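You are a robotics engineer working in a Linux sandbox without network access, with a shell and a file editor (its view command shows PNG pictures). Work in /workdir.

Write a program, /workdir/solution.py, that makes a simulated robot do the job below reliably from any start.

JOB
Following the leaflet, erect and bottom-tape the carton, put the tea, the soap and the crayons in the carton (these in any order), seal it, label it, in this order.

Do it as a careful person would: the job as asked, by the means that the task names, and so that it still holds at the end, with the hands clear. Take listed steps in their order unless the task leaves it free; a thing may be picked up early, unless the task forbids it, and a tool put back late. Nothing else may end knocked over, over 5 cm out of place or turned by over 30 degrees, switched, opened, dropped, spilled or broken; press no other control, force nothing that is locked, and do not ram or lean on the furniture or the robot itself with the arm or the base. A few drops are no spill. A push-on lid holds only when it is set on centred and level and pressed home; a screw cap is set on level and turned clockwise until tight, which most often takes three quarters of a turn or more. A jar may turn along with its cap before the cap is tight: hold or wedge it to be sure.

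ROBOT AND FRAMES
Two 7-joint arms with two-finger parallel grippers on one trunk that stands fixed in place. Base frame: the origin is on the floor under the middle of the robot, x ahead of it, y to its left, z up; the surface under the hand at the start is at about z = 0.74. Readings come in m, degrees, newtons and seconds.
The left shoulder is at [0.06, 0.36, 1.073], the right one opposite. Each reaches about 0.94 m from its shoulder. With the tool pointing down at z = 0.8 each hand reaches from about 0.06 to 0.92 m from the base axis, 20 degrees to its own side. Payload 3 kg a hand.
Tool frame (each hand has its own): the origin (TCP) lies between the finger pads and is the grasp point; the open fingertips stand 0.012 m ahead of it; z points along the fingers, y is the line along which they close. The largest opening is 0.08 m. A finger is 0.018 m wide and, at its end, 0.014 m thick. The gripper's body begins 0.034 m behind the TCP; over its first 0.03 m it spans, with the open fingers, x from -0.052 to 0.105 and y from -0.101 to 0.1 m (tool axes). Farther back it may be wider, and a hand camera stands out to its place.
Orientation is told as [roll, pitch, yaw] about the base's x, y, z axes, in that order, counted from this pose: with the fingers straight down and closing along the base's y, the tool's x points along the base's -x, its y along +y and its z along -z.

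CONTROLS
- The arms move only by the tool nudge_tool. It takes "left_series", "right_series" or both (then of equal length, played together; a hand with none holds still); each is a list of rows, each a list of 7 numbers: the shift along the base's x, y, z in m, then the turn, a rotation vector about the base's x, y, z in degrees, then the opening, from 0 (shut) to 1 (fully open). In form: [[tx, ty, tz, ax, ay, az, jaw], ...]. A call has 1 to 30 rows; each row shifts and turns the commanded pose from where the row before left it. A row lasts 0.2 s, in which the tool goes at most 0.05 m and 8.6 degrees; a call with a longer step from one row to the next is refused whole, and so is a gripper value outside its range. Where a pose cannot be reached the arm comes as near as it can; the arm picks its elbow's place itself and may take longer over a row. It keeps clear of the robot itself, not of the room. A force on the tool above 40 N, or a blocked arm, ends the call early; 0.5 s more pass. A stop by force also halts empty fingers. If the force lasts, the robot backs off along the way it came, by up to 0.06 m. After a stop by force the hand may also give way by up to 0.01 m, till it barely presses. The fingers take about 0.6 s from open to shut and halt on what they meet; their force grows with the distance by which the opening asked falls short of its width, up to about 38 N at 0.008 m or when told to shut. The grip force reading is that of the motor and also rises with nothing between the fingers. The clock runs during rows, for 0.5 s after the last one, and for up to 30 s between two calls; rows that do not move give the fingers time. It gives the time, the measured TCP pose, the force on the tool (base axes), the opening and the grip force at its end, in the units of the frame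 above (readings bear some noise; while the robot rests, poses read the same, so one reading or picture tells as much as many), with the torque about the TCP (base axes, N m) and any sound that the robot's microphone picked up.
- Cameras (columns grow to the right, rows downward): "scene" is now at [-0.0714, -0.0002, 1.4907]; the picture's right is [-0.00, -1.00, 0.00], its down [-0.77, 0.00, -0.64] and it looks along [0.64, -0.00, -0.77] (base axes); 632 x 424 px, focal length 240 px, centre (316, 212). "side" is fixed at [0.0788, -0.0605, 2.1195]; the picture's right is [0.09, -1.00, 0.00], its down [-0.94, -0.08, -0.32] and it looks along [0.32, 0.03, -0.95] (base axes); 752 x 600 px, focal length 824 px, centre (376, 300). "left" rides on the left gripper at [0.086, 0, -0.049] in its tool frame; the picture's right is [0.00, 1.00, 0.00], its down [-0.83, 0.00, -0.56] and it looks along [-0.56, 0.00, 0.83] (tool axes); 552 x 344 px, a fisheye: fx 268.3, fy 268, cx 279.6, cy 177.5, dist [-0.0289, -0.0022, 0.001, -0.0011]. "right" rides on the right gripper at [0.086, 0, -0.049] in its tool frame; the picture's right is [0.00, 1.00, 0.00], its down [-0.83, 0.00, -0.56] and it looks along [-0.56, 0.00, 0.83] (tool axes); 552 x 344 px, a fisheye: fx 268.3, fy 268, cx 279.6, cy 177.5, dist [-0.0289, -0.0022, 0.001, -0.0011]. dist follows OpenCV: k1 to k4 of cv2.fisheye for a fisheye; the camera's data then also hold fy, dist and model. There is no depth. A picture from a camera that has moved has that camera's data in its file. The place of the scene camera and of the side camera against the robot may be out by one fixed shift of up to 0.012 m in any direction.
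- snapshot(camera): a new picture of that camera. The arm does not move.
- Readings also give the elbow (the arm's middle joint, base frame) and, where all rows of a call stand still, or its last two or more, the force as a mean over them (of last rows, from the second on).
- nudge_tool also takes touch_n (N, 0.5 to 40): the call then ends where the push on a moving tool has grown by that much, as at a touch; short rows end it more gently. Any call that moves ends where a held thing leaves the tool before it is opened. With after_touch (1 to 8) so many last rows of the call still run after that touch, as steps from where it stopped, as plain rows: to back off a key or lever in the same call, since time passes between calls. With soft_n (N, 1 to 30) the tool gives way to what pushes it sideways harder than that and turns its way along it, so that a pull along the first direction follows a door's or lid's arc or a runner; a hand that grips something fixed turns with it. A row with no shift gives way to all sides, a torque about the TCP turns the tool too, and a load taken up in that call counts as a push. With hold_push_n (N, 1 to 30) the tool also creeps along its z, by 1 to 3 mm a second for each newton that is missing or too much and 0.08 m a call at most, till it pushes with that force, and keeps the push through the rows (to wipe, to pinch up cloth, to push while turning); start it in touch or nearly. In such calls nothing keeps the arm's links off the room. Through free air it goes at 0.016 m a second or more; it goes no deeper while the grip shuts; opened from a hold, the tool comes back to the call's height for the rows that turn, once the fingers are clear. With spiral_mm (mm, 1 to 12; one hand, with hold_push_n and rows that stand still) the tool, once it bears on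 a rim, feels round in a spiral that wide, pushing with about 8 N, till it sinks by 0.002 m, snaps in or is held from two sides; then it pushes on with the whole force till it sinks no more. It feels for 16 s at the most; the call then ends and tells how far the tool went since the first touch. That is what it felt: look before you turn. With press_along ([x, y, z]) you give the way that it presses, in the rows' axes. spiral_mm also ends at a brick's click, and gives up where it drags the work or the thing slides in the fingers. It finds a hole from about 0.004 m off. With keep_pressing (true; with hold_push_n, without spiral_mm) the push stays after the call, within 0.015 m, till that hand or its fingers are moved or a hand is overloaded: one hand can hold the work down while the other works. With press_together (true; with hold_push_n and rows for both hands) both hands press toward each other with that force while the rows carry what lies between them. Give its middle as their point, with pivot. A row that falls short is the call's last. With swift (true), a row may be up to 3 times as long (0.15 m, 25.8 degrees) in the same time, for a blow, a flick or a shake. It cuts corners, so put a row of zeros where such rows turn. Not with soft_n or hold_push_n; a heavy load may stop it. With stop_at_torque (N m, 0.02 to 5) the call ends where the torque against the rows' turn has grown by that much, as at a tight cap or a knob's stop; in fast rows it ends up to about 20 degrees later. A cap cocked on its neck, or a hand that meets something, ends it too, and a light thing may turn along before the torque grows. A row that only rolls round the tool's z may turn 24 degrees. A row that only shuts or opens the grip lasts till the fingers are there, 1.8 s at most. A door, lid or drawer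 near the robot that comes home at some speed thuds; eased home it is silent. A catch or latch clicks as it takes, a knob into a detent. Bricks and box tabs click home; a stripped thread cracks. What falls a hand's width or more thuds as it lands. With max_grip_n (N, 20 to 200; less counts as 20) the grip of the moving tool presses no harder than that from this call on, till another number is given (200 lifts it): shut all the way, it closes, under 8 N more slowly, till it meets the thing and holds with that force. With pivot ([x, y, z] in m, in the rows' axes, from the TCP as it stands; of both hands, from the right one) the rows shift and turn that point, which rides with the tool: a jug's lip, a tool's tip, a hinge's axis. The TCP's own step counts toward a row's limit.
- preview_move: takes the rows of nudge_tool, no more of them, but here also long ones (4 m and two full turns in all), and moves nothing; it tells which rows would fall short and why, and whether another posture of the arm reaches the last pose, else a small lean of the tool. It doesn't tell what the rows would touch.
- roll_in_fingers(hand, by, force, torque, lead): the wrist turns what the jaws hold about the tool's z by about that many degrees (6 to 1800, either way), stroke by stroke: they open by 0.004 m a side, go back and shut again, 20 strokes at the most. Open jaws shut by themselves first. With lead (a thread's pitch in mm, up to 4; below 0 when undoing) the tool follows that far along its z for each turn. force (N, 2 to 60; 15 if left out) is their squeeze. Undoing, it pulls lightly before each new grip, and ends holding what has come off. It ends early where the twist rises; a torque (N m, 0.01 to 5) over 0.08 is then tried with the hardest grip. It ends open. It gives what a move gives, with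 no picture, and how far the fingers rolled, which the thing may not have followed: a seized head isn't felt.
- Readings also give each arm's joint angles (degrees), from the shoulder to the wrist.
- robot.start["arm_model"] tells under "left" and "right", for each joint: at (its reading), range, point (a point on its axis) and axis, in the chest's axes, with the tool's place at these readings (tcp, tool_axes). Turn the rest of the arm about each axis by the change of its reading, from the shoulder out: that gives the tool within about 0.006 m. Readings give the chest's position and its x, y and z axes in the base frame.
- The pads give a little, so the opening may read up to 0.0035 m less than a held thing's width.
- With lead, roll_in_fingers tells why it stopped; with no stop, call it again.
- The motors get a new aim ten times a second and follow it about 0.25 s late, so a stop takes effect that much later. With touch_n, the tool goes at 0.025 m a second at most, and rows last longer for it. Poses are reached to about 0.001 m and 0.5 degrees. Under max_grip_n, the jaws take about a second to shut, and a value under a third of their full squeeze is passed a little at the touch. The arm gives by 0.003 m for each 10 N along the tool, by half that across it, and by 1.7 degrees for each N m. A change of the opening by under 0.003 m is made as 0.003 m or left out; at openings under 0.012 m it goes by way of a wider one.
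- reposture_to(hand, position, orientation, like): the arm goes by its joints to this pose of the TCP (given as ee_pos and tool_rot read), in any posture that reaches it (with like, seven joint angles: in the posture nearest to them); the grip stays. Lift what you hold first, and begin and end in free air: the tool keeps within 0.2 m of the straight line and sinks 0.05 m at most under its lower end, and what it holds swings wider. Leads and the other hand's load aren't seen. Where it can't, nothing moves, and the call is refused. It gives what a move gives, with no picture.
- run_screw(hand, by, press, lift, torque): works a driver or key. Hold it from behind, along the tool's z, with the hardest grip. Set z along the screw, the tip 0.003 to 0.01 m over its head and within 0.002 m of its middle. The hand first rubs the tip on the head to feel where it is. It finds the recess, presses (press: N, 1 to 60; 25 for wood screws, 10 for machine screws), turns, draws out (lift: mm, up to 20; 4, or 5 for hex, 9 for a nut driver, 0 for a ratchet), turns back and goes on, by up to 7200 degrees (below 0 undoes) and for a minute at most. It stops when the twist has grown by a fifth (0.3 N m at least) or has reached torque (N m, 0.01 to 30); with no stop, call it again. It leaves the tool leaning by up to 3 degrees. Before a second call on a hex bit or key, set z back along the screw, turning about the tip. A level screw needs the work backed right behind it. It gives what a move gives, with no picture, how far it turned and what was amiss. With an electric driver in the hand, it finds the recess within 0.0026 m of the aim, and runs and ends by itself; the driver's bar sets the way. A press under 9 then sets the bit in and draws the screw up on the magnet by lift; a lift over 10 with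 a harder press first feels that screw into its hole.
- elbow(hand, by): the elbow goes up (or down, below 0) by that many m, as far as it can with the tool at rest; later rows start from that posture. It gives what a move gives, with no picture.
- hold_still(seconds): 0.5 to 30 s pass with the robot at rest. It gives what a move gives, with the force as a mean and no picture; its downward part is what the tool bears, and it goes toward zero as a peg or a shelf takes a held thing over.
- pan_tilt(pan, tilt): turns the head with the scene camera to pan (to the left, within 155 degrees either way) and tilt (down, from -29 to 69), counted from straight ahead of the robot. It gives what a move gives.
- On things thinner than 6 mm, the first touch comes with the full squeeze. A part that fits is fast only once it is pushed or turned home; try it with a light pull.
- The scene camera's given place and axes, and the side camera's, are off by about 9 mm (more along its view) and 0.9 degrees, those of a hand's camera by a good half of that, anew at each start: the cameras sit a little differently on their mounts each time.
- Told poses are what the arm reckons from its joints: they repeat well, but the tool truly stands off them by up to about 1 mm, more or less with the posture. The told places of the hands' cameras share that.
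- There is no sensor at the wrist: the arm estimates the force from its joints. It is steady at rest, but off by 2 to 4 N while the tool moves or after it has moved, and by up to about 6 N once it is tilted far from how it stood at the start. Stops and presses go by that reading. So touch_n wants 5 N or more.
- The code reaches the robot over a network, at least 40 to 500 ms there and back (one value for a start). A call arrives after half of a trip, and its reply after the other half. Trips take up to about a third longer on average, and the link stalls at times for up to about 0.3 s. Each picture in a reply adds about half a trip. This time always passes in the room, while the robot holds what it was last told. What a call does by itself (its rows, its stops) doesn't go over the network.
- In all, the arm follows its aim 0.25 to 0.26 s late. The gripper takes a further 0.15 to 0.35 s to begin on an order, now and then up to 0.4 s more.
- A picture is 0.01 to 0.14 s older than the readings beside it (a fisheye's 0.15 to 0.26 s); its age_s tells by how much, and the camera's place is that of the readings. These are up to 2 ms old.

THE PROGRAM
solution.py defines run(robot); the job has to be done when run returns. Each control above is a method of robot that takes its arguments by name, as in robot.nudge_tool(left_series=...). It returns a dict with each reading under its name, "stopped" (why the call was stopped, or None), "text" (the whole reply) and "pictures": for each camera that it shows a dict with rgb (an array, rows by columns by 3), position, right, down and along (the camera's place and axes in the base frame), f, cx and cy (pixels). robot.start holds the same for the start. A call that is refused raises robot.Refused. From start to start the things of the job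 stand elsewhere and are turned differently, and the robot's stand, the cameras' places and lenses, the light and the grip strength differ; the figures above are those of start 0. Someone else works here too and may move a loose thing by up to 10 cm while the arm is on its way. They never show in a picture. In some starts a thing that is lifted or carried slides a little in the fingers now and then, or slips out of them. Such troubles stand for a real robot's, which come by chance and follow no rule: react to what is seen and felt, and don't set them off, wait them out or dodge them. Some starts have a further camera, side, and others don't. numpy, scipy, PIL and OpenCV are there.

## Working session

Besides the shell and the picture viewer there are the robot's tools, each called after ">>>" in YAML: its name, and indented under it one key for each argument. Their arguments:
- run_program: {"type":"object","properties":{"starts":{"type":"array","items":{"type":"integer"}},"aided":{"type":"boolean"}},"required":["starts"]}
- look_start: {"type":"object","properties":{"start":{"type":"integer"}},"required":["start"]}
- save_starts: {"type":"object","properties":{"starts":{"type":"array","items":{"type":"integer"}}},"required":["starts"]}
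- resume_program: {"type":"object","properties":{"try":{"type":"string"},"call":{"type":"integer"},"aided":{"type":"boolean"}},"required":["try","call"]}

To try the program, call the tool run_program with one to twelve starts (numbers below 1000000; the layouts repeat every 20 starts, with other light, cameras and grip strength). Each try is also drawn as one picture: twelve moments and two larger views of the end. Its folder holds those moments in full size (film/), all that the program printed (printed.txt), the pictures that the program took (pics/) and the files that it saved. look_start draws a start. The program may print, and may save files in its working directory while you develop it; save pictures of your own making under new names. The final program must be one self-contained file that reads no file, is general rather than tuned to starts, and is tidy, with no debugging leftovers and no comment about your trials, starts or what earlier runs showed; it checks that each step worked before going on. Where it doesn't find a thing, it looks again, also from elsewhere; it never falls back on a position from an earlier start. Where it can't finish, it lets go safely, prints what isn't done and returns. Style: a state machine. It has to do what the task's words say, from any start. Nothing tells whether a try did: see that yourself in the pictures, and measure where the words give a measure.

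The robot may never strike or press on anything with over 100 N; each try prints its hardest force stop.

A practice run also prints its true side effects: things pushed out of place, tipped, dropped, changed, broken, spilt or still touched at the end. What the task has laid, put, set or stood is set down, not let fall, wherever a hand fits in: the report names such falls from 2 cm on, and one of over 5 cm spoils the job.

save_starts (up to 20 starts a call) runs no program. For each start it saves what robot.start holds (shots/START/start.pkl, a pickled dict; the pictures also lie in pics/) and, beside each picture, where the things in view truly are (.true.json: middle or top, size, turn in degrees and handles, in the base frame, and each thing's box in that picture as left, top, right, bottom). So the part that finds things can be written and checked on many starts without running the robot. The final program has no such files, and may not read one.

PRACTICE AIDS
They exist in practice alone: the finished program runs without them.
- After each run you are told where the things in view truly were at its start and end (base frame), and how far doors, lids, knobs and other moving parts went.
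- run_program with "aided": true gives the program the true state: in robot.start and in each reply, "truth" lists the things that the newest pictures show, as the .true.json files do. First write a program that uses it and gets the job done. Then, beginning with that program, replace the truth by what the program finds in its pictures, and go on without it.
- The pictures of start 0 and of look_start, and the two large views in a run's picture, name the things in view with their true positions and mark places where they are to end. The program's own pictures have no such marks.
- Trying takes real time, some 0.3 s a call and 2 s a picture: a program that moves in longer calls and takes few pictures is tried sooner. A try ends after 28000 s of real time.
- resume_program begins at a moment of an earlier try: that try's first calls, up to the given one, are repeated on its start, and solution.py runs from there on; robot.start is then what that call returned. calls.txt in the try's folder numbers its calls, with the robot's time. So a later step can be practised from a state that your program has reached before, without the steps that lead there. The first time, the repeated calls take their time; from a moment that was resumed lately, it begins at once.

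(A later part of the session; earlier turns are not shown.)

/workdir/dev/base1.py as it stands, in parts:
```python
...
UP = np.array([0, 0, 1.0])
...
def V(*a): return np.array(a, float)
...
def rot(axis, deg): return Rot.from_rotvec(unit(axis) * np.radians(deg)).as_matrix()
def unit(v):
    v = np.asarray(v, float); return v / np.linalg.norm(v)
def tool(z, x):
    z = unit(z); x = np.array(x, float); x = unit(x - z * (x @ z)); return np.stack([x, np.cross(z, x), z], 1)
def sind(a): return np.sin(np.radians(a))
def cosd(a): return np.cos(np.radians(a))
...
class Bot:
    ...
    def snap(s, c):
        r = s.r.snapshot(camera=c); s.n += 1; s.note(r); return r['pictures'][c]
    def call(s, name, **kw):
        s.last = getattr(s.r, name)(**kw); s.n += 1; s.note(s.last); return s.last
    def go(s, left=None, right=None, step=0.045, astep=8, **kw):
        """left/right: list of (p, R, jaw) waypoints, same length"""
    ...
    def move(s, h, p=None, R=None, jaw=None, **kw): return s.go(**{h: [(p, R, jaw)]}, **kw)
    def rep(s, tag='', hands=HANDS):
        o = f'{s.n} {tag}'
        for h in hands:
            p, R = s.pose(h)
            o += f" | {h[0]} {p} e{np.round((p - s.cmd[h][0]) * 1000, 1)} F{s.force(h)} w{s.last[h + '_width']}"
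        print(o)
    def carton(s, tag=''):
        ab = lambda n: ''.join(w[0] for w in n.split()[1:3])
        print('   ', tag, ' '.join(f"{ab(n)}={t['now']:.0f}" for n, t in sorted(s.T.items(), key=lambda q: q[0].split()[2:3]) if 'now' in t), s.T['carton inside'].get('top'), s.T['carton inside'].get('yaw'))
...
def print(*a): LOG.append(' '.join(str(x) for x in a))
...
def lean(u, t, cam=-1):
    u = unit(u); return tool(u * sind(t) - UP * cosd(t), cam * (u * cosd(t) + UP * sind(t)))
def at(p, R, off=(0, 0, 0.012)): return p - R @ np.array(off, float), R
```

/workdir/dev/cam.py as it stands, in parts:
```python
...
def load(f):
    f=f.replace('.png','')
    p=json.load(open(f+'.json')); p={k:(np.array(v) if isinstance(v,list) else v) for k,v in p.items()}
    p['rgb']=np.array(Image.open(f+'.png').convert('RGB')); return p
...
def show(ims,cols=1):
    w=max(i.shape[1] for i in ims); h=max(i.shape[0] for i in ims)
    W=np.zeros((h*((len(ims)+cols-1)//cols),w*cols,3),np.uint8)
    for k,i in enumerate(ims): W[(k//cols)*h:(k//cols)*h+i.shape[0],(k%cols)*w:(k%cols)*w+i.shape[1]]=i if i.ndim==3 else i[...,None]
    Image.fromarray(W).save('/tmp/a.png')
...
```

```bash
cd /workdir; bash L; tail -2 $(ls -d runs/* | tail -1)/calls.txt; cat > S <<'EOF'
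python3 - "$@" <<'PY'
import sys,glob; sys.path.insert(0,'/workdir/dev')
from cam import *
d=sorted(glob.glob('/workdir/runs/*'))[-1]; ims=[]
for f in sorted(glob.glob(d+'/pics/*_scene.png'))[-int(sys.argv[1]):]:
    im=cv2.resize(load(f)['rgb'][80:240,150:360],None,fx=2,fy=2,interpolation=cv2.INTER_CUBIC); cv2.putText(im,f[-13:-10],(3,15),0,0.5,(255,255,0)); ims.append(im)
show(ims,min(4,len(ims)))
PY
EOF
bash S 4
```

```text
/workdir/runs/021_start10
5  | l [0.6394 0.2624 0.7646] e[ 0.9  0.1 10.8] F[-9.8 -0.1 26.7] w0.0558 | r [0.537  0.1223 0.7651] e[-0.9 -1.1  0.5] F[-0.5 -0.4  1.9] w0.0601
     lb=0 fb=0 bb=0 rb=-0 lt=0 ft=0 bt=0 lw=2 bw=178 rw=2 [0.594, 0.245, 0.813] -88.0
6 3 | r [0.5511 0.1224 0.7643] e[-2.9 -1.6 -0.7] F[-5.3 -1.7  1.4] w0.0607
     lb=0 fb=0 bb=0 rb=-0 lt=0 ft=0 bt=0 lw=2 bw=178 rw=2 [0.596, 0.245, 0.813] -88.0
7 12 | r [0.5523 0.1225 0.7735] e[-3.1 -1.5 -1.8] F[-3.6 -2.3 -2.7] w0.0607
     lb=0 fb=0 bb=-7 rb=-0 lt=0 ft=0 bt=0 lw=2 bw=178 rw=2 [0.596, 0.245, 0.813] -87.0
8 25 | r [0.5572 0.1221 0.7863] e[-2.9 -2.1 -3.2] F[-5.3 -1.8 -4.4] w0.0611
     lb=0 fb=0 bb=-18 rb=-0 lt=0 ft=0 bt=0 lw=2 bw=178 rw=2 [0.598, 0.245, 0.813] -87.0
9 40 | r [0.5649 0.1226 0.8036] e[-3.8 -1.9 -1.8] F[-7.1 -3.3 -1.1] w0.0611
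     lb=0 fb=0 bb=-32 rb=-0 lt=0 ft=0 bt=0 lw=2 bw=178 rw=2 [0.599, 0.245, 0.813] -87.0
10 55 | r [0.5768 0.1243 0.8184] e[-3.5 -0.6 -0.5] F[-7.4 -2.5  1.2] w0.0611
     lb=0 fb=0 bb=-46 rb=-0 lt=0 ft=0 bt=0 lw=2 bw=178 rw=2 [0.6, 0.246, 0.813] -86.0
11 65 | r [0.5871 0.1248 0.8241] e[-3.1 -0.4 -0.1] F[-6.8 -1.5  1.1] w0.0607
     lb=0 fb=0 bb=-57 rb=-0 lt=0 ft=0 bt=0 lw=2 bw=178 rw=2 [0.6, 0.246, 0.813] -86.0
12 65 | r [0.5971 0.1254 0.8034] e[-2.4 -0.1 -0.9] F[-4.5 -0.3  1.4] w0.0607
     lb=0 fb=0 bb=-55 rb=0 lt=0 ft=0 bt=0 lw=2 bw=178 rw=2 [0.6, 0.246, 0.813] -86.0
14  | l [0.6432 0.2631 0.7648] e[ 4.7  0.8 11. ] F[ 2.3 -1.8 23.5] w0.0554 | r [0.5762 0.1247 0.7944] e[1.8 0.  1.8] F[5.9 2.9 3.9] w0.0033
     lb=0 fb=0 bb=-62 rb=0 lt=0 ft=0 bt=0 lw=2 bw=178 rw=2 [0.599, 0.245, 0.813] -87.0
     lb=0 fb=0 bb=-63 rb=0 lt=0 ft=0 bt=0 lw=2 bw=178 rw=2 [0.599, 0.244, 0.816] -88.0
     lb=0 fb=0 bb=-48 rb=0 lt=-0 ft=1 bt=-0 lw=2 bw=178 rw=2 [0.616, 0.245, 0.88] -88.0
17  | l [0.6331 0.4462 0.9001] e[ 1.1 -0.7  0.1] F[ 1.5 -0.5 -0.1] w0.0799 | r [0.5764 0.0686 0.9831] e[-0.  -0.8 -0.4] F[-0.6  1.8 -1.8] w0.003
     lb=0 fb=0 bb=-30 rb=0 lt=-0 ft=1 bt=-0 lw=2 bw=178 rw=2 [0.619, 0.187, 0.936] -92.0
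[0.557, 0.05, 0.837]
[0.553, 0.049, 0.938]
[0.559, 0.22, 0.843]
19  | l [0.6329 0.4463 0.9002] e[ 0.9 -0.6  0.2] F[ 1.4 -0.7 -0.2] w0.0799 | r [0.5762 0.0698 0.9563] e[-0.2  0.4  2.8] F[1.3 3.5 7.9] w0.003
     lb=0 fb=0 bb=-31 rb=0 lt=-0 ft=1 bt=-0 rt=0 lw=2 bw=178 rw=2 [0.619, 0.188, 0.91] -92.0
22 20 | l [0.5261 0.2884 0.8924] e[ 2.6 14.6 -1.4] F[-0.4 26.9 -4. ] w0.0799 | r [0.5946 0.0555 0.9568] e[  5.3 -11.1   3.3] F[ -0.8 -23.9   9.9] w0.0033
    [0.19, -0.33, 0.46] lb=0 fb=0 bb=-23 rb=0 lt=-0 ft=-1 bt=0 rt=0 lw=11 bw=169 rw=11 [0.627, 0.168, 0.9] -97.0
23 45 | l [0.5368 0.2779 0.8945] e[ 2.1 12.1  0.7] F[-2.8 22.9  3.5] w0.0795 | r [0.6132 0.0534 0.9552] e[  6.5 -11.2   1.7] F[  2.7 -18.9   6.5] w0.0033
    [-0.83, -0.45, -0.2] lb=0 fb=0 bb=-10 rb=0 lt=-0 ft=-1 bt=9 rt=0 lw=40 bw=140 rw=40 [0.604, 0.144, 0.9] -113.0
25 70 | l [0.5469 0.2612 0.8951] e[2.1 9.8 1.3] F[-1.9 19.8  5. ] w0.0795 | r [0.6272 0.0551 0.9543] e[  5.9 -10.1   0.8] F[  3.3 -15.4   3.7] w0.0046
    [-1.04, -0.54, -0.3] lb=0 fb=0 bb=-1 rb=0 lt=3 ft=-1 bt=9 rt=0 lw=60 bw=120 rw=60 [0.59, 0.125, 0.911] -123.0
26 90 | l [0.5558 0.2481 0.8982] e[ 4.1 12.4  4.4] F[-2.2 22.5 13.1] w0.0799 | r [0.6329 0.0552 0.9523] e[  2.2 -12.4  -1.2] F[ -1.3 -17.6   4.6] w0.0053
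    [-1.8, 0.59, 0.05] lb=0 fb=0 bb=4 rb=0 lt=5 ft=-0 bt=11 rt=0 lw=73 bw=107 rw=73 [0.58, 0.114, 0.922] -132.0
28 110 | l [0.5594 0.2252 0.8959] e[2.1 8.4 2.1] F[-3.4 16.4  6.6] w0.0795 | r [0.6416 0.0623 0.9542] e[ 4.1 -9.3  0.7] F[  3.  -12.3   3.6] w0.0092
    [-1.16, -0.06, -0.27] lb=0 fb=0 bb=13 rb=0 lt=2 ft=-0 bt=8 rt=0 lw=93 bw=87 rw=93 [0.566, 0.1, 0.945] -143.0
29 125 | l [0.562  0.2021 0.8934] e[ 1.4  1.3 -0.4] F[-1.   4.8 -0.5] w0.0799 | r [0.6407 0.0707 0.9573] e[-0.2 -4.9  3.8] F[-2.6 -5.1  9.7] w0.0089
    [-0.46, 0.98, 0.44] lb=0 fb=0 bb=6 rb=0 lt=1 ft=-0 bt=6 rt=0 lw=103 bw=77 rw=103 [0.548, 0.1, 0.958] -147.0
30 140 | l [0.5624 0.1909 0.8955] e[-0.7  7.2  1.7] F[-9.1 17.9  8.8] w0.0802 | r [0.6467 0.0711 0.9611] e[ 3.9 -9.2  7.6] F[  2.2 -12.3  13.9] w0.0092
    [-0.79, 0.86, 0.56] lb=0 fb=0 bb=1 rb=0 lt=-0 ft=-0 bt=7 rt=0 lw=114 bw=66 rw=114 [0.539, 0.094, 0.968] -154.0
30 41.0 s nudge_tool
31 41.1 s snapshot
```

View /tmp/a.png

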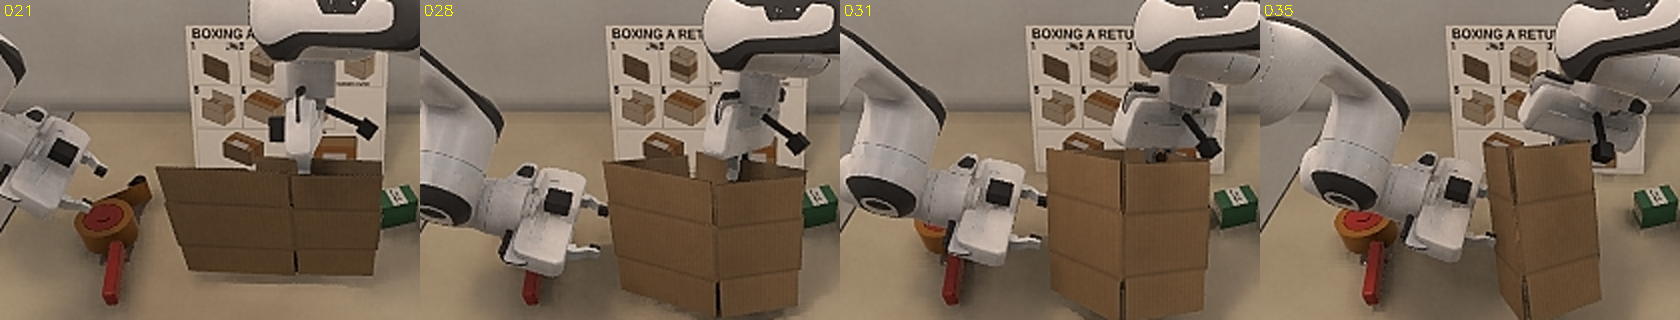

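```bash
cd /workdir/dev; cat > e14.py <<'EOF'
m = V(0.55, 0.12, 0.74)
def S(th, a=28, dz=0.002, s=0.115):
    xc = rot(UP, -th / 2) @ V(0, -1, 0); zc = np.cross(UP, xc); w = -cosd(th) * xc - sind(th) * zc
    B0 = m - 0.1 * xc - 0.07 * w; f = cosd(a) * UP + sind(a) * zc
    G = B0 + 0.08 * xc + (0.172 + dz) * UP + 0.047 * f + 0.002 * zc, tool(-f, xc)
    n = cosd(th) * zc - sind(th) * xc
    F = at(B0 + s * w + 0.004 * n + 0.15 * UP, lean(V(0, -1, 0), 75), (0, 0.04, 0.011))
    return G, F
def main(b):
    b.snap('scene'); b.snap('side')
    G, F = S(3)
    b.go(left=[(F[0] + V(0.02, 0.08, 0), F[1]), (F[0] + V(0.02, 0, 0), F[1])], right=[G, G], step=0.02)
    t0 = 3
    for th in (20, 45, 70, 90, 110, 125, 140):
        W = [S(t) for t in np.linspace(t0, th, 5)]; t0 = th
        b.go(right=[w[0] for w in W], left=[w[1] for w in W], step=0.006); b.rep(th); b.carton(b.last['right_ft_torque'])
        if th in (45, 90, 140): b.snap('scene')
EOF
cat base1.py e14.py > ../solution.py
```

```text
(no output)
```

>>> resume_program:
  try: "021_start10"
  call: 18
  aided: true

```text
start 10: the program ran to its end; ended at 41 s after 13 calls; force stops 0; side effects: return box is still touched; return box left is still touched; return box back bottom is still touched; picture: runs/022_start10/film.png
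truly, at the start (base frame, m): tea middle [0.734, -0.096, 0.77], turned 19.0 degrees; carton inside top [0.594, 0.245, 0.813], turned -88.0 degrees; soap middle [0.515, -0.2, 0.757], turned -90.0 degrees; crayons middle [0.497, -0.355, 0.754], turned -38.0 degrees; return waybill middle [0.665, -0.24, 0.815], turned -90.0 degrees; carton left bottom flap middle [0.555, 0.274, 0.748], turned to 0.0 degrees (shut 90.0, open 0.0); carton front bottom flap middle [0.552, 0.244, 0.742], turned to 0.0 degrees (shut 90.0, open 0.0); carton left wall middle [0.637, 0.277, 0.748], turned to 2.0 degrees (shut 90.0, open 0.0); carton back bottom flap middle [0.557, 0.104, 0.751], turned to 0.0 degrees (shut 90.0, open 0.0); label feeder middle [0.691, -0.24, 0.777], turned -90.0 degrees; carton right bottom flap middle [0.562, 0.074, 0.744], turned to -0.0 degrees (shut 90.0, open 0.0); red tape gun middle [0.634, 0.454, 0.769], turned 10.0 degrees; carton back wall middle [0.644, 0.107, 0.751], turned to 178.0 degrees (shut 90.0, open 0.0); carton left top flap middle [0.72, 0.28, 0.748], turned to 0.0 degrees (shut 90.0, open 0.0); carton front top flap middle [0.725, 0.25, 0.742], turned to 0.0 degrees (shut 90.0, open 0.0); carton right wall middle [0.645, 0.077, 0.744], turned to 2.0 degrees (shut 90.0, open 0.0)
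truly, at the end (base frame, m): carton middle [0.468, 0.141, 0.919], turned -152.0 degrees; tea middle [0.734, -0.096, 0.77], turned 19.0 degrees; carton inside top [0.511, 0.074, 0.946], turned -152.0 degrees; soap middle [0.515, -0.2, 0.757], turned -90.0 degrees; crayons middle [0.497, -0.355, 0.754], turned -38.0 degrees; return waybill middle [0.665, -0.24, 0.815], turned -90.0 degrees; carton back bottom flap middle [0.622, 0.071, 0.953], turned to -16.1 degrees (shut 90.0, open 0.0); carton left wall middle [0.617, 0.161, 0.873], turned to 131.5 degrees (shut 90.0, open 0.0); carton left bottom flap middle [0.642, 0.154, 0.951], turned to 0.0 degrees (shut 90.0, open 0.0); carton back wall middle [0.592, 0.087, 0.874], turned to 48.5 degrees (shut 90.0, open 0.0); carton left top flap middle [0.593, 0.171, 0.795], turned to -5.1 degrees (shut 90.0, open 0.0); carton back top flap middle [0.564, 0.101, 0.794], turned to 11.0 degrees (shut 90.0, open 0.0); carton front top flap middle [0.442, 0.148, 0.837], turned to 1.4 degrees (shut 90.0, open 0.0); carton front bottom flap middle [0.494, 0.134, 1.001], turned to 0.1 degrees (shut 90.0, open 0.0); carton right wall middle [0.444, 0.067, 0.92], turned to 131.5 degrees (shut 90.0, open 0.0); carton right bottom flap middle [0.469, 0.06, 0.998], turned to 0.0 degrees (shut 90.0, open 0.0)
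truly, parts that move: carton left bottom flap turns from 90 (shut) to 0 (open) degrees: 0 at the start, 0 to 0 on the way, 0 at the end; carton front bottom flap turns from 90 (shut) to 0 (open) degrees: 0 at the start, 0 to 0.1 on the way, 0.1 at the end; carton left wall turns from 90 (shut) to 0 (open) degrees: 2 at the start, 2 to 131.5 on the way, 131.5 at the end; carton back bottom flap turns from 90 (shut) to 0 (open) degrees: 0 at the start, -63.1 to 0.3 on the way, -16.1 at the end; carton right bottom flap turns from 90 (shut) to 0 (open) degrees: -0 at the start, -0 to -0 on the way, 0 at the end; carton back wall turns from 90 (shut) to 0 (open) degrees: 178 at the start, 48.5 to 178 on the way, 48.5 at the end; carton left top flap turns from 90 (shut) to 0 (open) degrees: 0 at the start, -5.1 to 0 on the way, -5.1 at the end; carton front top flap turns from 90 (shut) to 0 (open) degrees: 0 at the start, 0 to 1.5 on the way, 1.4 at the end
```

```bash
cd /workdir; bash L; tail -1 $(ls -d runs/* | tail -1)/calls.txt; bash S 3
```

```text
/workdir/runs/022_start10
4 20 | l [0.5242 0.2756 0.8927] e[ 0.7  1.5 -0.1] F[ 3.6  0.7 -0.1] w0.0799 | r [0.588  0.0667 0.957 ] e[-1.3  0.1  1.5] F[-4.5  1.8  3.6] w0.0033
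    [-0.12, -0.25, 0.56] bb=-32 rb=0 fb=0 lb=0 bt=-0 rt=0 lt=-0 ft=2 bw=164 rw=16 lw=16 [0.611, 0.179, 0.91] -98.0
5 45 | l [0.5352 0.2677 0.8927] e[ 0.5  1.6 -0.1] F[3.4 1.5 1.2] w0.0799 | r [0.6056 0.0633 0.9564] e[-1.1 -1.3  0.9] F[-5.2  0.2  3.6] w0.0033
    [-0.17, -0.06, 0.56] bb=-26 rb=0 fb=0 lb=0 bt=2 rt=0 lt=-0 ft=1 bw=140 rw=40 lw=40 [0.592, 0.16, 0.907] -111.0
7 70 | l [0.5443 0.2536 0.8926] e[-0.5  1.9 -0.2] F[3.1 2.3 0.4] w0.0799 | r [0.6209 0.064  0.9574] e[-0.4 -1.2  1.9] F[-4.5 -1.6  4.2] w0.0033
    [0.03, -0.04, 0.32] bb=-20 rb=0 fb=0 lb=0 bt=4 rt=0 lt=-0 ft=1 bw=119 rw=61 lw=61 [0.575, 0.142, 0.914] -121.0
8 90 | l [0.5521 0.2389 0.8927] e[ 0.4  2.9 -0.1] F[2.6 2.5 0. ] w0.0799 | r [0.63   0.0662 0.958 ] e[-0.7 -1.4  2.5] F[-4.3 -2.2  5.6] w0.0033
    [-0.06, 0.18, 0.38] bb=-15 rb=0 fb=0 lb=0 bt=5 rt=0 lt=-0 ft=1 bw=103 rw=77 lw=77 [0.562, 0.128, 0.925] -129.0
10 110 | l [0.5572 0.2197 0.8921] e[-0.1  2.6 -0.7] F[1.5 3.9 0. ] w0.0799 | r [0.6377 0.0695 0.9576] e[ 0.2 -2.1  2.1] F[-3.9 -2.1  4.7] w0.0033
    [-0.23, 0.02, 0.14] bb=-13 rb=0 fb=0 lb=0 bt=6 rt=0 lt=-0 ft=1 bw=86 rw=94 lw=94 [0.546, 0.113, 0.938] -137.0
11 125 | l [0.559  0.2058 0.8931] e[-1.6  4.7  0.3] F[-2.1  7.4  2.1] w0.0799 | r [0.6428 0.0714 0.9585] e[ 1.9 -4.2  3. ] F[-1.8 -5.   3.9] w0.0033
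    [0.06, -0.06, 0.15] bb=-15 rb=0 fb=0 lb=0 bt=11 rt=0 lt=-1 ft=1 bw=69 rw=111 lw=111 [0.53, 0.096, 0.943] -144.0
12 140 | l [0.5605 0.1865 0.8928] e[-2.6  2.5 -0. ] F[-3.4  4.7  1.6] w0.0799 | r [0.6457 0.0763 0.9596] e[ 2.9 -4.   4.1] F[ 1.8 -5.4  6.6] w0.0033
    [0.06, -0.09, 0.06] bb=-16 rb=0 fb=0 lb=0 bt=11 rt=0 lt=-5 ft=1 bw=48 rw=132 lw=132 [0.511, 0.074, 0.946] -152.0
31 40.6 s snapshot
```

View /tmp/a.png

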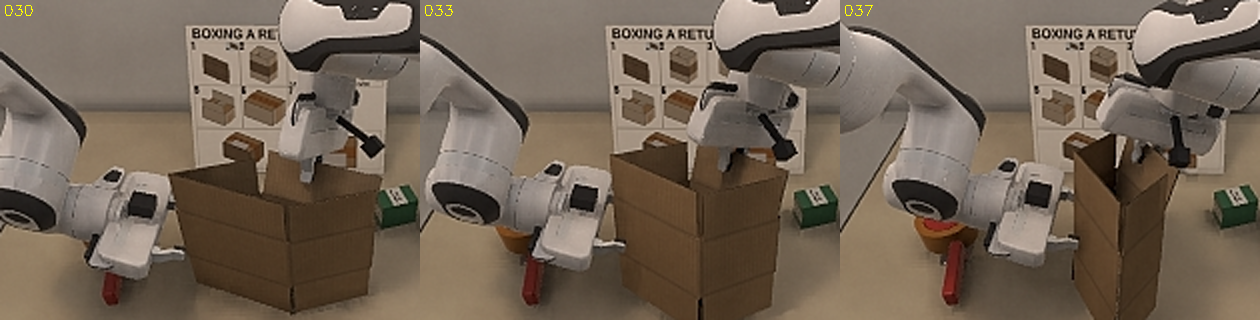

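```bash
cd /workdir/dev; cat >> base1.py <<'EOF'
def tube(b, look=True):
    if look: b.T = {}; b.snap('scene'); b.snap('side')
    T = b.T; w = {k: np.array(T[f'carton {k} wall']['centre']) for k in ('left', 'right', 'back') if f'carton {k} wall' in T}
    k = next(iter(w)); t = T[f'carton {k} wall']; th = t['now'] if k != 'back' else 180 - t['now']; yc = -unit(t['axis'])
    yaw = T['carton inside']['yaw']; xc = V(cosd(yaw), sind(yaw), 0); zc = np.cross(xc, yc); s = cosd(th) * xc + sind(th) * zc
    if 'left' in w and 'right' in w: xc = unit((w['right'] - w['left']) * V(1, 1, 0))
    m = np.mean([w[k] + {'left': 0.1 * xc, 'right': -0.1 * xc, 'back': -0.07 * s}[k] for k in w], 0)
    print('   tube', m, 'yaw', round(np.degrees(np.arctan2(xc[1], xc[0])), 1), 'th', th, 'axis', yc, ' '.join(f"{''.join(w[0] for w in n.split()[1:3])}={t['now']:.0f}" for n, t in sorted(T.items(), key=lambda q: q[0].split()[::-1]) if 'flap' in n))
    return V(m[0], m[1], 0.74), xc, th
EOF
cat > e15.py <<'EOF'
m = V(0.55, 0.12, 0.74)
def S(th, a=28, dz=0.003, s=0.115):
    xc = rot(UP, -th / 2) @ V(0, -1, 0); zc = np.cross(UP, xc); w = -cosd(th) * xc - sind(th) * zc
    B0 = m - 0.1 * xc - 0.07 * w; f = cosd(a) * UP + sind(a) * zc
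    G = B0 + 0.08 * xc + (0.172 + dz) * UP + 0.047 * f + 0.002 * zc, tool(-f, xc)
    n = cosd(th) * zc - sind(th) * xc
    F = at(B0 + s * w + 0.004 * n + 0.18 * UP, lean(V(0, -1, 0), 78), (0, 0.04, 0.011))
    return G, F
def main(b):
    b.snap('scene'); b.snap('side')
    G, F = S(3)
    b.go(left=[(F[0] + V(0.02, 0.08, 0), F[1]), (F[0] + V(0.02, 0, 0), F[1])], right=[G, G], step=0.02)
    W = [S(t) for t in np.linspace(3, 90, 10)]
    b.go(right=[w[0] for w in W], left=[w[1] for w in W], step=0.008); b.rep(); b.call('hold_still', seconds=2); tube(b)
    W = [S(t) for t in np.linspace(90, 35, 6)]
    b.go(right=[w[0] for w in W], left=[w[1] for w in W], step=0.008); tube(b, 0)
    b.move('right', jaw=0.5); b.move('right', b.cmd['right'][0] + UP * 0.07)
    c, xc, th = tube(b)
    u = rot(UP, th / 2) @ xc
    def Q(t, back=0.0, s=0.033):
        v = np.cross(UP, u); e = u * (0.17 - s) * cosd(t / 2) - v * 0.03 * sind(t / 2) + u * (0.0035 * sind(t / 2) + back)
        j = min(1, (2 * s * sind(t / 2) + 0.007 * cosd(t / 2)) / 0.08)
        return at(c - e + 0.15 * UP, lean(u, 80)) + (j,), at(c + e + 0.15 * UP, lean(-u, 80, 1)) + (j,)
    l, r = Q(th, 0.045)
    b.go(left=[l[:2] + (1,)] * 2, right=[(r[0] + UP * 0.17, lean(-u, 20, 1), 1), r[:2]])
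    t0 = th
    for t1 in (th, 90, 130, 155):
        W = [Q(t) for t in np.linspace(t0, t1, 6)]; t0 = t1
        b.go(left=[w[0] for w in W], right=[w[1] for w in W], step=0.008); b.rep(t1); tube(b, t1 > 150)
    b.call('hold_still', seconds=5)
    W = [Q(t) for t in np.linspace(t0, 70, 8)]
    b.go(left=[w[0] for w in W], right=[w[1] for w in W], step=0.008); tube(b)
EOF
cat base1.py e15.py > ../solution.py
```

```text
(no output)
```

>>> resume_program:
  try: "021_start10"
  call: 18
  aided: true

```text
start 10: the program ran to its end; ended at 54 s after 16 calls; force stops 1, the hardest at 40 N; side effects: return box is still touched; return box right is still touched; return box back is still touched; return box left is still touched; picture: runs/023_start10/film.png
truly, at the start (base frame, m): tea middle [0.734, -0.096, 0.77], turned 19.0 degrees; carton inside top [0.594, 0.245, 0.813], turned -88.0 degrees; soap middle [0.515, -0.2, 0.757], turned -90.0 degrees; crayons middle [0.497, -0.355, 0.754], turned -38.0 degrees; return waybill middle [0.665, -0.24, 0.815], turned -90.0 degrees; carton left bottom flap middle [0.555, 0.274, 0.748], turned to 0.0 degrees (shut 90.0, open 0.0); carton front bottom flap middle [0.552, 0.244, 0.742], turned to 0.0 degrees (shut 90.0, open 0.0); carton left wall middle [0.637, 0.277, 0.748], turned to 2.0 degrees (shut 90.0, open 0.0); carton back bottom flap middle [0.557, 0.104, 0.751], turned to 0.0 degrees (shut 90.0, open 0.0); label feeder middle [0.691, -0.24, 0.777], turned -90.0 degrees; carton right bottom flap middle [0.562, 0.074, 0.744], turned to -0.0 degrees (shut 90.0, open 0.0); red tape gun middle [0.634, 0.454, 0.769], turned 10.0 degrees; carton back wall middle [0.644, 0.107,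 0.751], turned to 178.0 degrees (shut 90.0, open 0.0); carton left top flap middle [0.72, 0.28, 0.748], turned to 0.0 degrees (shut 90.0, open 0.0); carton front top flap middle [0.725, 0.25, 0.742], turned to 0.0 degrees (shut 90.0, open 0.0); carton right wall middle [0.645, 0.077, 0.744], turned to 2.0 degrees (shut 90.0, open 0.0)
truly, at the end (base frame, m): carton middle [0.51, 0.178, 0.861], turned -126.0 degrees; tea middle [0.734, -0.096, 0.77], turned 19.0 degrees; carton inside top [0.568, 0.135, 0.906], turned -126.0 degrees; soap middle [0.515, -0.2, 0.757], turned -90.0 degrees; crayons middle [0.497, -0.355, 0.754], turned -38.0 degrees; return waybill middle [0.665, -0.24, 0.815], turned -90.0 degrees; carton right wall middle [0.484, 0.033, 0.861], turned to 64.4 degrees (shut 90.0, open 0.0); carton left wall middle [0.605, 0.197, 0.861], turned to 64.4 degrees (shut 90.0, open 0.0); carton left bottom flap middle [0.604, 0.196, 0.944], turned to 1.1 degrees (shut 90.0, open 0.0); carton right bottom flap middle [0.484, 0.033, 0.944], turned to 0.0 degrees (shut 90.0, open 0.0); carton back wall middle [0.579, 0.052, 0.861], turned to 115.7 degrees (shut 90.0, open 0.0); carton front bottom flap middle [0.51, 0.178, 0.948], turned to 0.1 degrees (shut 90.0, open 0.0); carton back bottom flap middle [0.592, 0.043, 0.944], turned to -26.3 degrees (shut 90.0, open 0.0); carton right top flap middle [0.484, 0.033, 0.779], turned to 0.4 degrees (shut 90.0, open 0.0); carton left top flap middle [0.606, 0.197, 0.779], turned to -1.3 degrees (shut 90.0, open 0.0); carton front top flap middle [0.51, 0.177, 0.775], turned to 0.7 degrees (shut 90.0, open 0.0)
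truly, parts that move: carton left bottom flap turns from 90 (shut) to 0 (open) degrees: 0 at the start, 0 to 2.3 on the way, 1.1 at the end; carton front bottom flap turns from 90 (shut) to 0 (open) degrees: 0 at the start, 0 to 0.1 on the way, 0.1 at the end; carton left wall turns from 90 (shut) to 0 (open) degrees: 2 at the start, 2 to 81.8 on the way, 64.4 at the end; carton back bottom flap turns from 90 (shut) to 0 (open) degrees: 0 at the start, -30.9 to 0 on the way, -26.3 at the end; carton right bottom flap turns from 90 (shut) to 0 (open) degrees: -0 at the start, -0 to -0 on the way, 0 at the end; carton back wall turns from 90 (shut) to 0 (open) degrees: 178 at the start, 98.2 to 178 on the way, 115.7 at the end; carton left top flap turns from 90 (shut) to 0 (open) degrees: 0 at the start, -1.4 to 0 on the way, -1.3 at the end; carton front top flap turns from 90 (shut) to 0 (open) degrees: 0 at the start, 0 to 1.5 on the way, 0.7 at the end
```

```bash
cd /workdir; bash L; tail -1 $(ls -d runs/* | tail -1)/calls.txt; bash S 4
```

```text
/workdir/runs/023_start10
4  | l [0.5513 0.2381 0.9217] e[-0.4  2.  -0.6] F[ 1.9  2.7 -0.2] w0.0799 | r [0.6301 0.0657 0.9586] e[-0.6 -1.9  2.1] F[-5.5 -2.4  5. ] w0.0033
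   tube [0.5382 0.1157 0.8817] yaw -130.0 th 81.8 axis [-0.2211  0.0301 -0.9748] bb=-19 fb=0 lb=2 rb=0 bt=5 ft=1 lt=-1
   tube [0.5455 0.1163 0.8646] yaw -107.3 th 35.6 axis [-0.0499 -0.02   -0.9986] bb=-26 fb=0 lb=2 rb=0 bt=-0 ft=2 lt=-1
   tube [0.5387 0.1129 0.861 ] yaw -106.6 th 35.9 axis [-0. -0. -1.] bb=-26 fb=0 lb=1 rb=0 bt=-0 ft=2 lt=-1
14 35.9 | l [0.5445 0.2584 0.8923] e[-0.2  2.1  0.2] F[ 2.3 -0.1 -0.2] w0.0274 | r [ 0.5324 -0.0303  0.892 ] e[-0.3  0.2 -0.1] F[ 0.2 -2.5  2.4] w0.0271
   tube [0.5362 0.1069 0.8628] yaw -102.9 th 26.3 axis [-0.04    0.01   -0.9992] bb=-26 fb=0 lb=1 rb=0 bt=-0 ft=2 lt=-1 rt=0
15 90 | l [0.5589 0.2339 0.8923] e[1.5 9.3 0.2] F[ 0.7 13.7 -0.1] w0.0531 | r [ 0.5224 -0.0055  0.8918] e[ 2.4 -6.8 -0.3] F[  0.9 -15.6   4.2] w0.0535
   tube [0.5411 0.1128 0.861 ] yaw -121.1 th 56.0 axis [-0. -0. -1.] bb=-26 fb=0 lb=1 rb=0 bt=0 ft=2 lt=-1 rt=0
  STOP 16 stopped in row 6 (right hand): the force on the tool passed its limit at 40 N (the reading
Traceback (most recent call last):
  File "solution.py", line 80, in run
    try: main(Bot(robot))
         ~~~~^^^^^^^^^^^^
  File "solution.py", line 129, in main
    b.go(left=[w[0] for w in W], right=[w[1] for w in W], step=0.008); b.rep(t1); tube(b, t1 > 150)
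    ~~~~^^^^^^^^^^^^^^^^^^^^^^^^^^^^^^^^^^^^^^^^^^^^^^^^^^^^^^^^^^^^^
  File "solution.py", line 58, in go
    if 'touch_n' not in kw: raise RuntimeError('STOP')
                            ^^^^^^^^^^^^^^^^^^^^^^^^^^
RuntimeError: STOP

34 53.7 s nudge_tool
```

View /tmp/a.png

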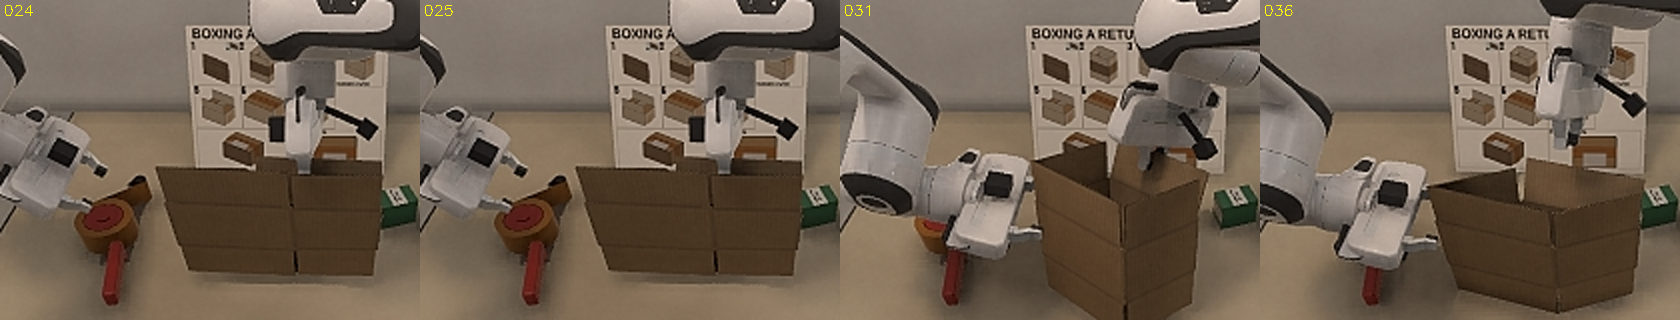

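```bash
cd /workdir/dev; cat > e16.py <<'EOF'
def main(b):
    c, xc, th = tube(b)
    diag = lambda t: np.sqrt(0.04 + 0.0196 + 0.056 * cosd(t))
    u = unit(0.2 * xc + 0.14 * rot(UP, th) @ xc)
    def Q(t, back=0.0):
        e = u * (diag(t) / 2 + 0.001 + back); w = rot(UP, np.interp(t, (110, 160), (0, 20))) @ u
        return at(c - e + 0.15 * UP, lean(w, 80)) + (0.0,), at(c + e + 0.15 * UP, lean(-w, 80, 1)) + (0.0,)
    l, r = Q(th, 0.03)
    b.go(left=[l[:2] + (1,), l], right=[(r[0] + UP * 0.17, lean(-u, 20, 1), 0), r[:2]])
    t0 = th
    for t1, hold in ((th, 0), (90, 0), (130, 0), (150, 4), (70, 0), (158, 4), (70, 0), (165, 4), (70, 0)):
        W = [Q(t) for t in np.linspace(t0, t1, 6)]; t0 = t1
        b.go(left=[w[0] for w in W], right=[w[1] for w in W], step=0.008); b.rep(t1)
        if hold: b.call('hold_still', seconds=hold)
        tube(b, t1 == 158)
    tube(b)
EOF
cat base1.py e16.py > ../solution.py
```

```text
(no output)
```

>>> resume_program:
  try: "023_start10"
  call: 30
  aided: true

```text
start 10: the program ran to its end; ended at 57 s after 7 calls; force stops 1, the hardest at 42 N; side effects: return box is still touched; return box right is still touched; return box back is still touched; return box left is still touched; picture: runs/024_start10/film.png
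truly, at the start (base frame, m): tea middle [0.734, -0.096, 0.77], turned 19.0 degrees; carton inside top [0.594, 0.245, 0.813], turned -88.0 degrees; soap middle [0.515, -0.2, 0.757], turned -90.0 degrees; crayons middle [0.497, -0.355, 0.754], turned -38.0 degrees; return waybill middle [0.665, -0.24, 0.815], turned -90.0 degrees; carton left bottom flap middle [0.555, 0.274, 0.748], turned to 0.0 degrees (shut 90.0, open 0.0); carton front bottom flap middle [0.552, 0.244, 0.742], turned to 0.0 degrees (shut 90.0, open 0.0); carton left wall middle [0.637, 0.277, 0.748], turned to 2.0 degrees (shut 90.0, open 0.0); carton back bottom flap middle [0.557, 0.104, 0.751], turned to 0.0 degrees (shut 90.0, open 0.0); label feeder middle [0.691, -0.24, 0.777], turned -90.0 degrees; carton right bottom flap middle [0.562, 0.074, 0.744], turned to -0.0 degrees (shut 90.0, open 0.0); red tape gun middle [0.634, 0.454, 0.769], turned 10.0 degrees; carton back wall middle [0.644, 0.107, 0.751], turned to 178.0 degrees (shut 90.0, open 0.0); carton left top flap middle [0.72, 0.28, 0.748], turned to 0.0 degrees (shut 90.0, open 0.0); carton front top flap middle [0.725, 0.25, 0.742], turned to 0.0 degrees (shut 90.0, open 0.0); carton right wall middle [0.645, 0.077, 0.744], turned to 2.0 degrees (shut 90.0, open 0.0)
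truly, at the end (base frame, m): carton middle [0.471, 0.113, 0.861], turned -136.0 degrees; tea middle [0.734, -0.096, 0.77], turned 19.0 degrees; carton inside top [0.521, 0.062, 0.906], turned -136.0 degrees; soap middle [0.515, -0.2, 0.757], turned -90.0 degrees; crayons middle [0.497, -0.355, 0.754], turned -38.0 degrees; return waybill middle [0.665, -0.24, 0.815], turned -90.0 degrees; carton left wall middle [0.614, 0.183, 0.861], turned to 135.0 degrees (shut 90.0, open 0.0); carton right wall middle [0.471, 0.04, 0.861], turned to 135.0 degrees (shut 90.0, open 0.0); carton left bottom flap middle [0.614, 0.182, 0.944], turned to 1.4 degrees (shut 90.0, open 0.0); carton right bottom flap middle [0.47, 0.04, 0.944], turned to 0.0 degrees (shut 90.0, open 0.0); carton back wall middle [0.614, 0.109, 0.862], turned to 45.0 degrees (shut 90.0, open 0.0); carton back bottom flap middle [0.625, 0.098, 0.944], turned to -26.3 degrees (shut 90.0, open 0.0); carton front bottom flap middle [0.471, 0.113, 0.948], turned to 0.1 degrees (shut 90.0, open 0.0); carton left top flap middle [0.614, 0.184, 0.779], turned to -1.3 degrees (shut 90.0, open 0.0); carton right top flap middle [0.471, 0.04, 0.779], turned to 0.4 degrees (shut 90.0, open 0.0); carton back top flap middle [0.613, 0.109, 0.775], turned to 0.8 degrees (shut 90.0, open 0.0)
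truly, parts that move: carton left bottom flap turns from 90 (shut) to 0 (open) degrees: 0 at the start, 0 to 2.3 on the way, 1.4 at the end; carton front bottom flap turns from 90 (shut) to 0 (open) degrees: 0 at the start, 0 to 0.1 on the way, 0.1 at the end; carton left wall turns from 90 (shut) to 0 (open) degrees: 2 at the start, 2 to 135 on the way, 135 at the end; carton back bottom flap turns from 90 (shut) to 0 (open) degrees: 0 at the start, -30.9 to 0 on the way, -26.3 at the end; carton right bottom flap turns from 90 (shut) to 0 (open) degrees: -0 at the start, -0 to -0 on the way, 0 at the end; carton back wall turns from 90 (shut) to 0 (open) degrees: 178 at the start, 45 to 178 on the way, 45 at the end; carton left top flap turns from 90 (shut) to 0 (open) degrees: 0 at the start, -1.4 to 0 on the way, -1.3 at the end; carton front top flap turns from 90 (shut) to 0 (open) degrees: 0 at the start, 0 to 1.5 on the way, 1.5 at the end
```

```bash
cd /workdir; bash L; tail -1 $(ls -d runs/* | tail -1)/calls.txt; bash S 2
```

```text
/workdir/runs/024_start10
   tube [0.5387 0.1129 0.861 ] yaw -106.6 th 35.9 axis [-0. -0. -1.] bb=-26 fb=0 lb=1 rb=0 bt=-0 ft=2 lt=-1
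4 35.9 | l [0.5455 0.2875 0.8927] e[ 0.8 -0.1  0.6] F[1.8 0.9 0. ] w0.0 | r [ 0.5335 -0.063   0.8913] e[ 0.8 -1.2 -0.8] F[-0.5 -2.   2.8] w0.0
   tube [0.5388 0.1119 0.861 ] yaw -107.9 th 39.4 axis [-0. -0. -1.] bb=-26 fb=0 lb=1 rb=0 bt=-0 ft=2 lt=-1 rt=0
5 90 | l [0.5439 0.2478 0.8925] e[0.5 0.1 0.4] F[ 1.4  1.5 -1.1] w0.0 | r [ 0.535  -0.0227  0.8914] e[ 0.9 -0.8 -0.7] F[ 0.8 -2.8  1.5] w0.0
   tube [0.539  0.1117 0.861 ] yaw -127.2 th 93.1 axis [-0. -0. -1.] bb=-26 fb=0 lb=1 rb=0 bt=0 ft=2 lt=-1 rt=0
6 130 | l [0.5413 0.2022 0.8922] e[ 1.1 -0.3  0.1] F[ 0.7  2.4 -0.8] w0.0 | r [0.5378 0.0222 0.8913] e[ 0.5 -1.2 -0.8] F[ 0.1 -1.3  0.7] w0.0
   tube [0.5384 0.1113 0.8613] yaw -136.0 th 133.1 axis [-0. -0. -1.] bb=-26 fb=0 lb=1 rb=0 bt=0 ft=2 lt=-1 rt=0
  STOP 7 stopped in row 6 (right hand): the force on the tool passed its limit at 42 N (the reading
Traceback (most recent call last):
  File "solution.py", line 80, in run
    try: main(Bot(robot))
         ~~~~^^^^^^^^^^^^
  File "solution.py", line 113, in main
    b.go(left=[w[0] for w in W], right=[w[1] for w in W], step=0.008); b.rep(t1)
    ~~~~^^^^^^^^^^^^^^^^^^^^^^^^^^^^^^^^^^^^^^^^^^^^^^^^^^^^^^^^^^^^^
  File "solution.py", line 58, in go
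    if 'touch_n' not in kw: raise RuntimeError('STOP')
                            ^^^^^^^^^^^^^^^^^^^^^^^^^^
RuntimeError: STOP

37 56.5 s nudge_tool
```

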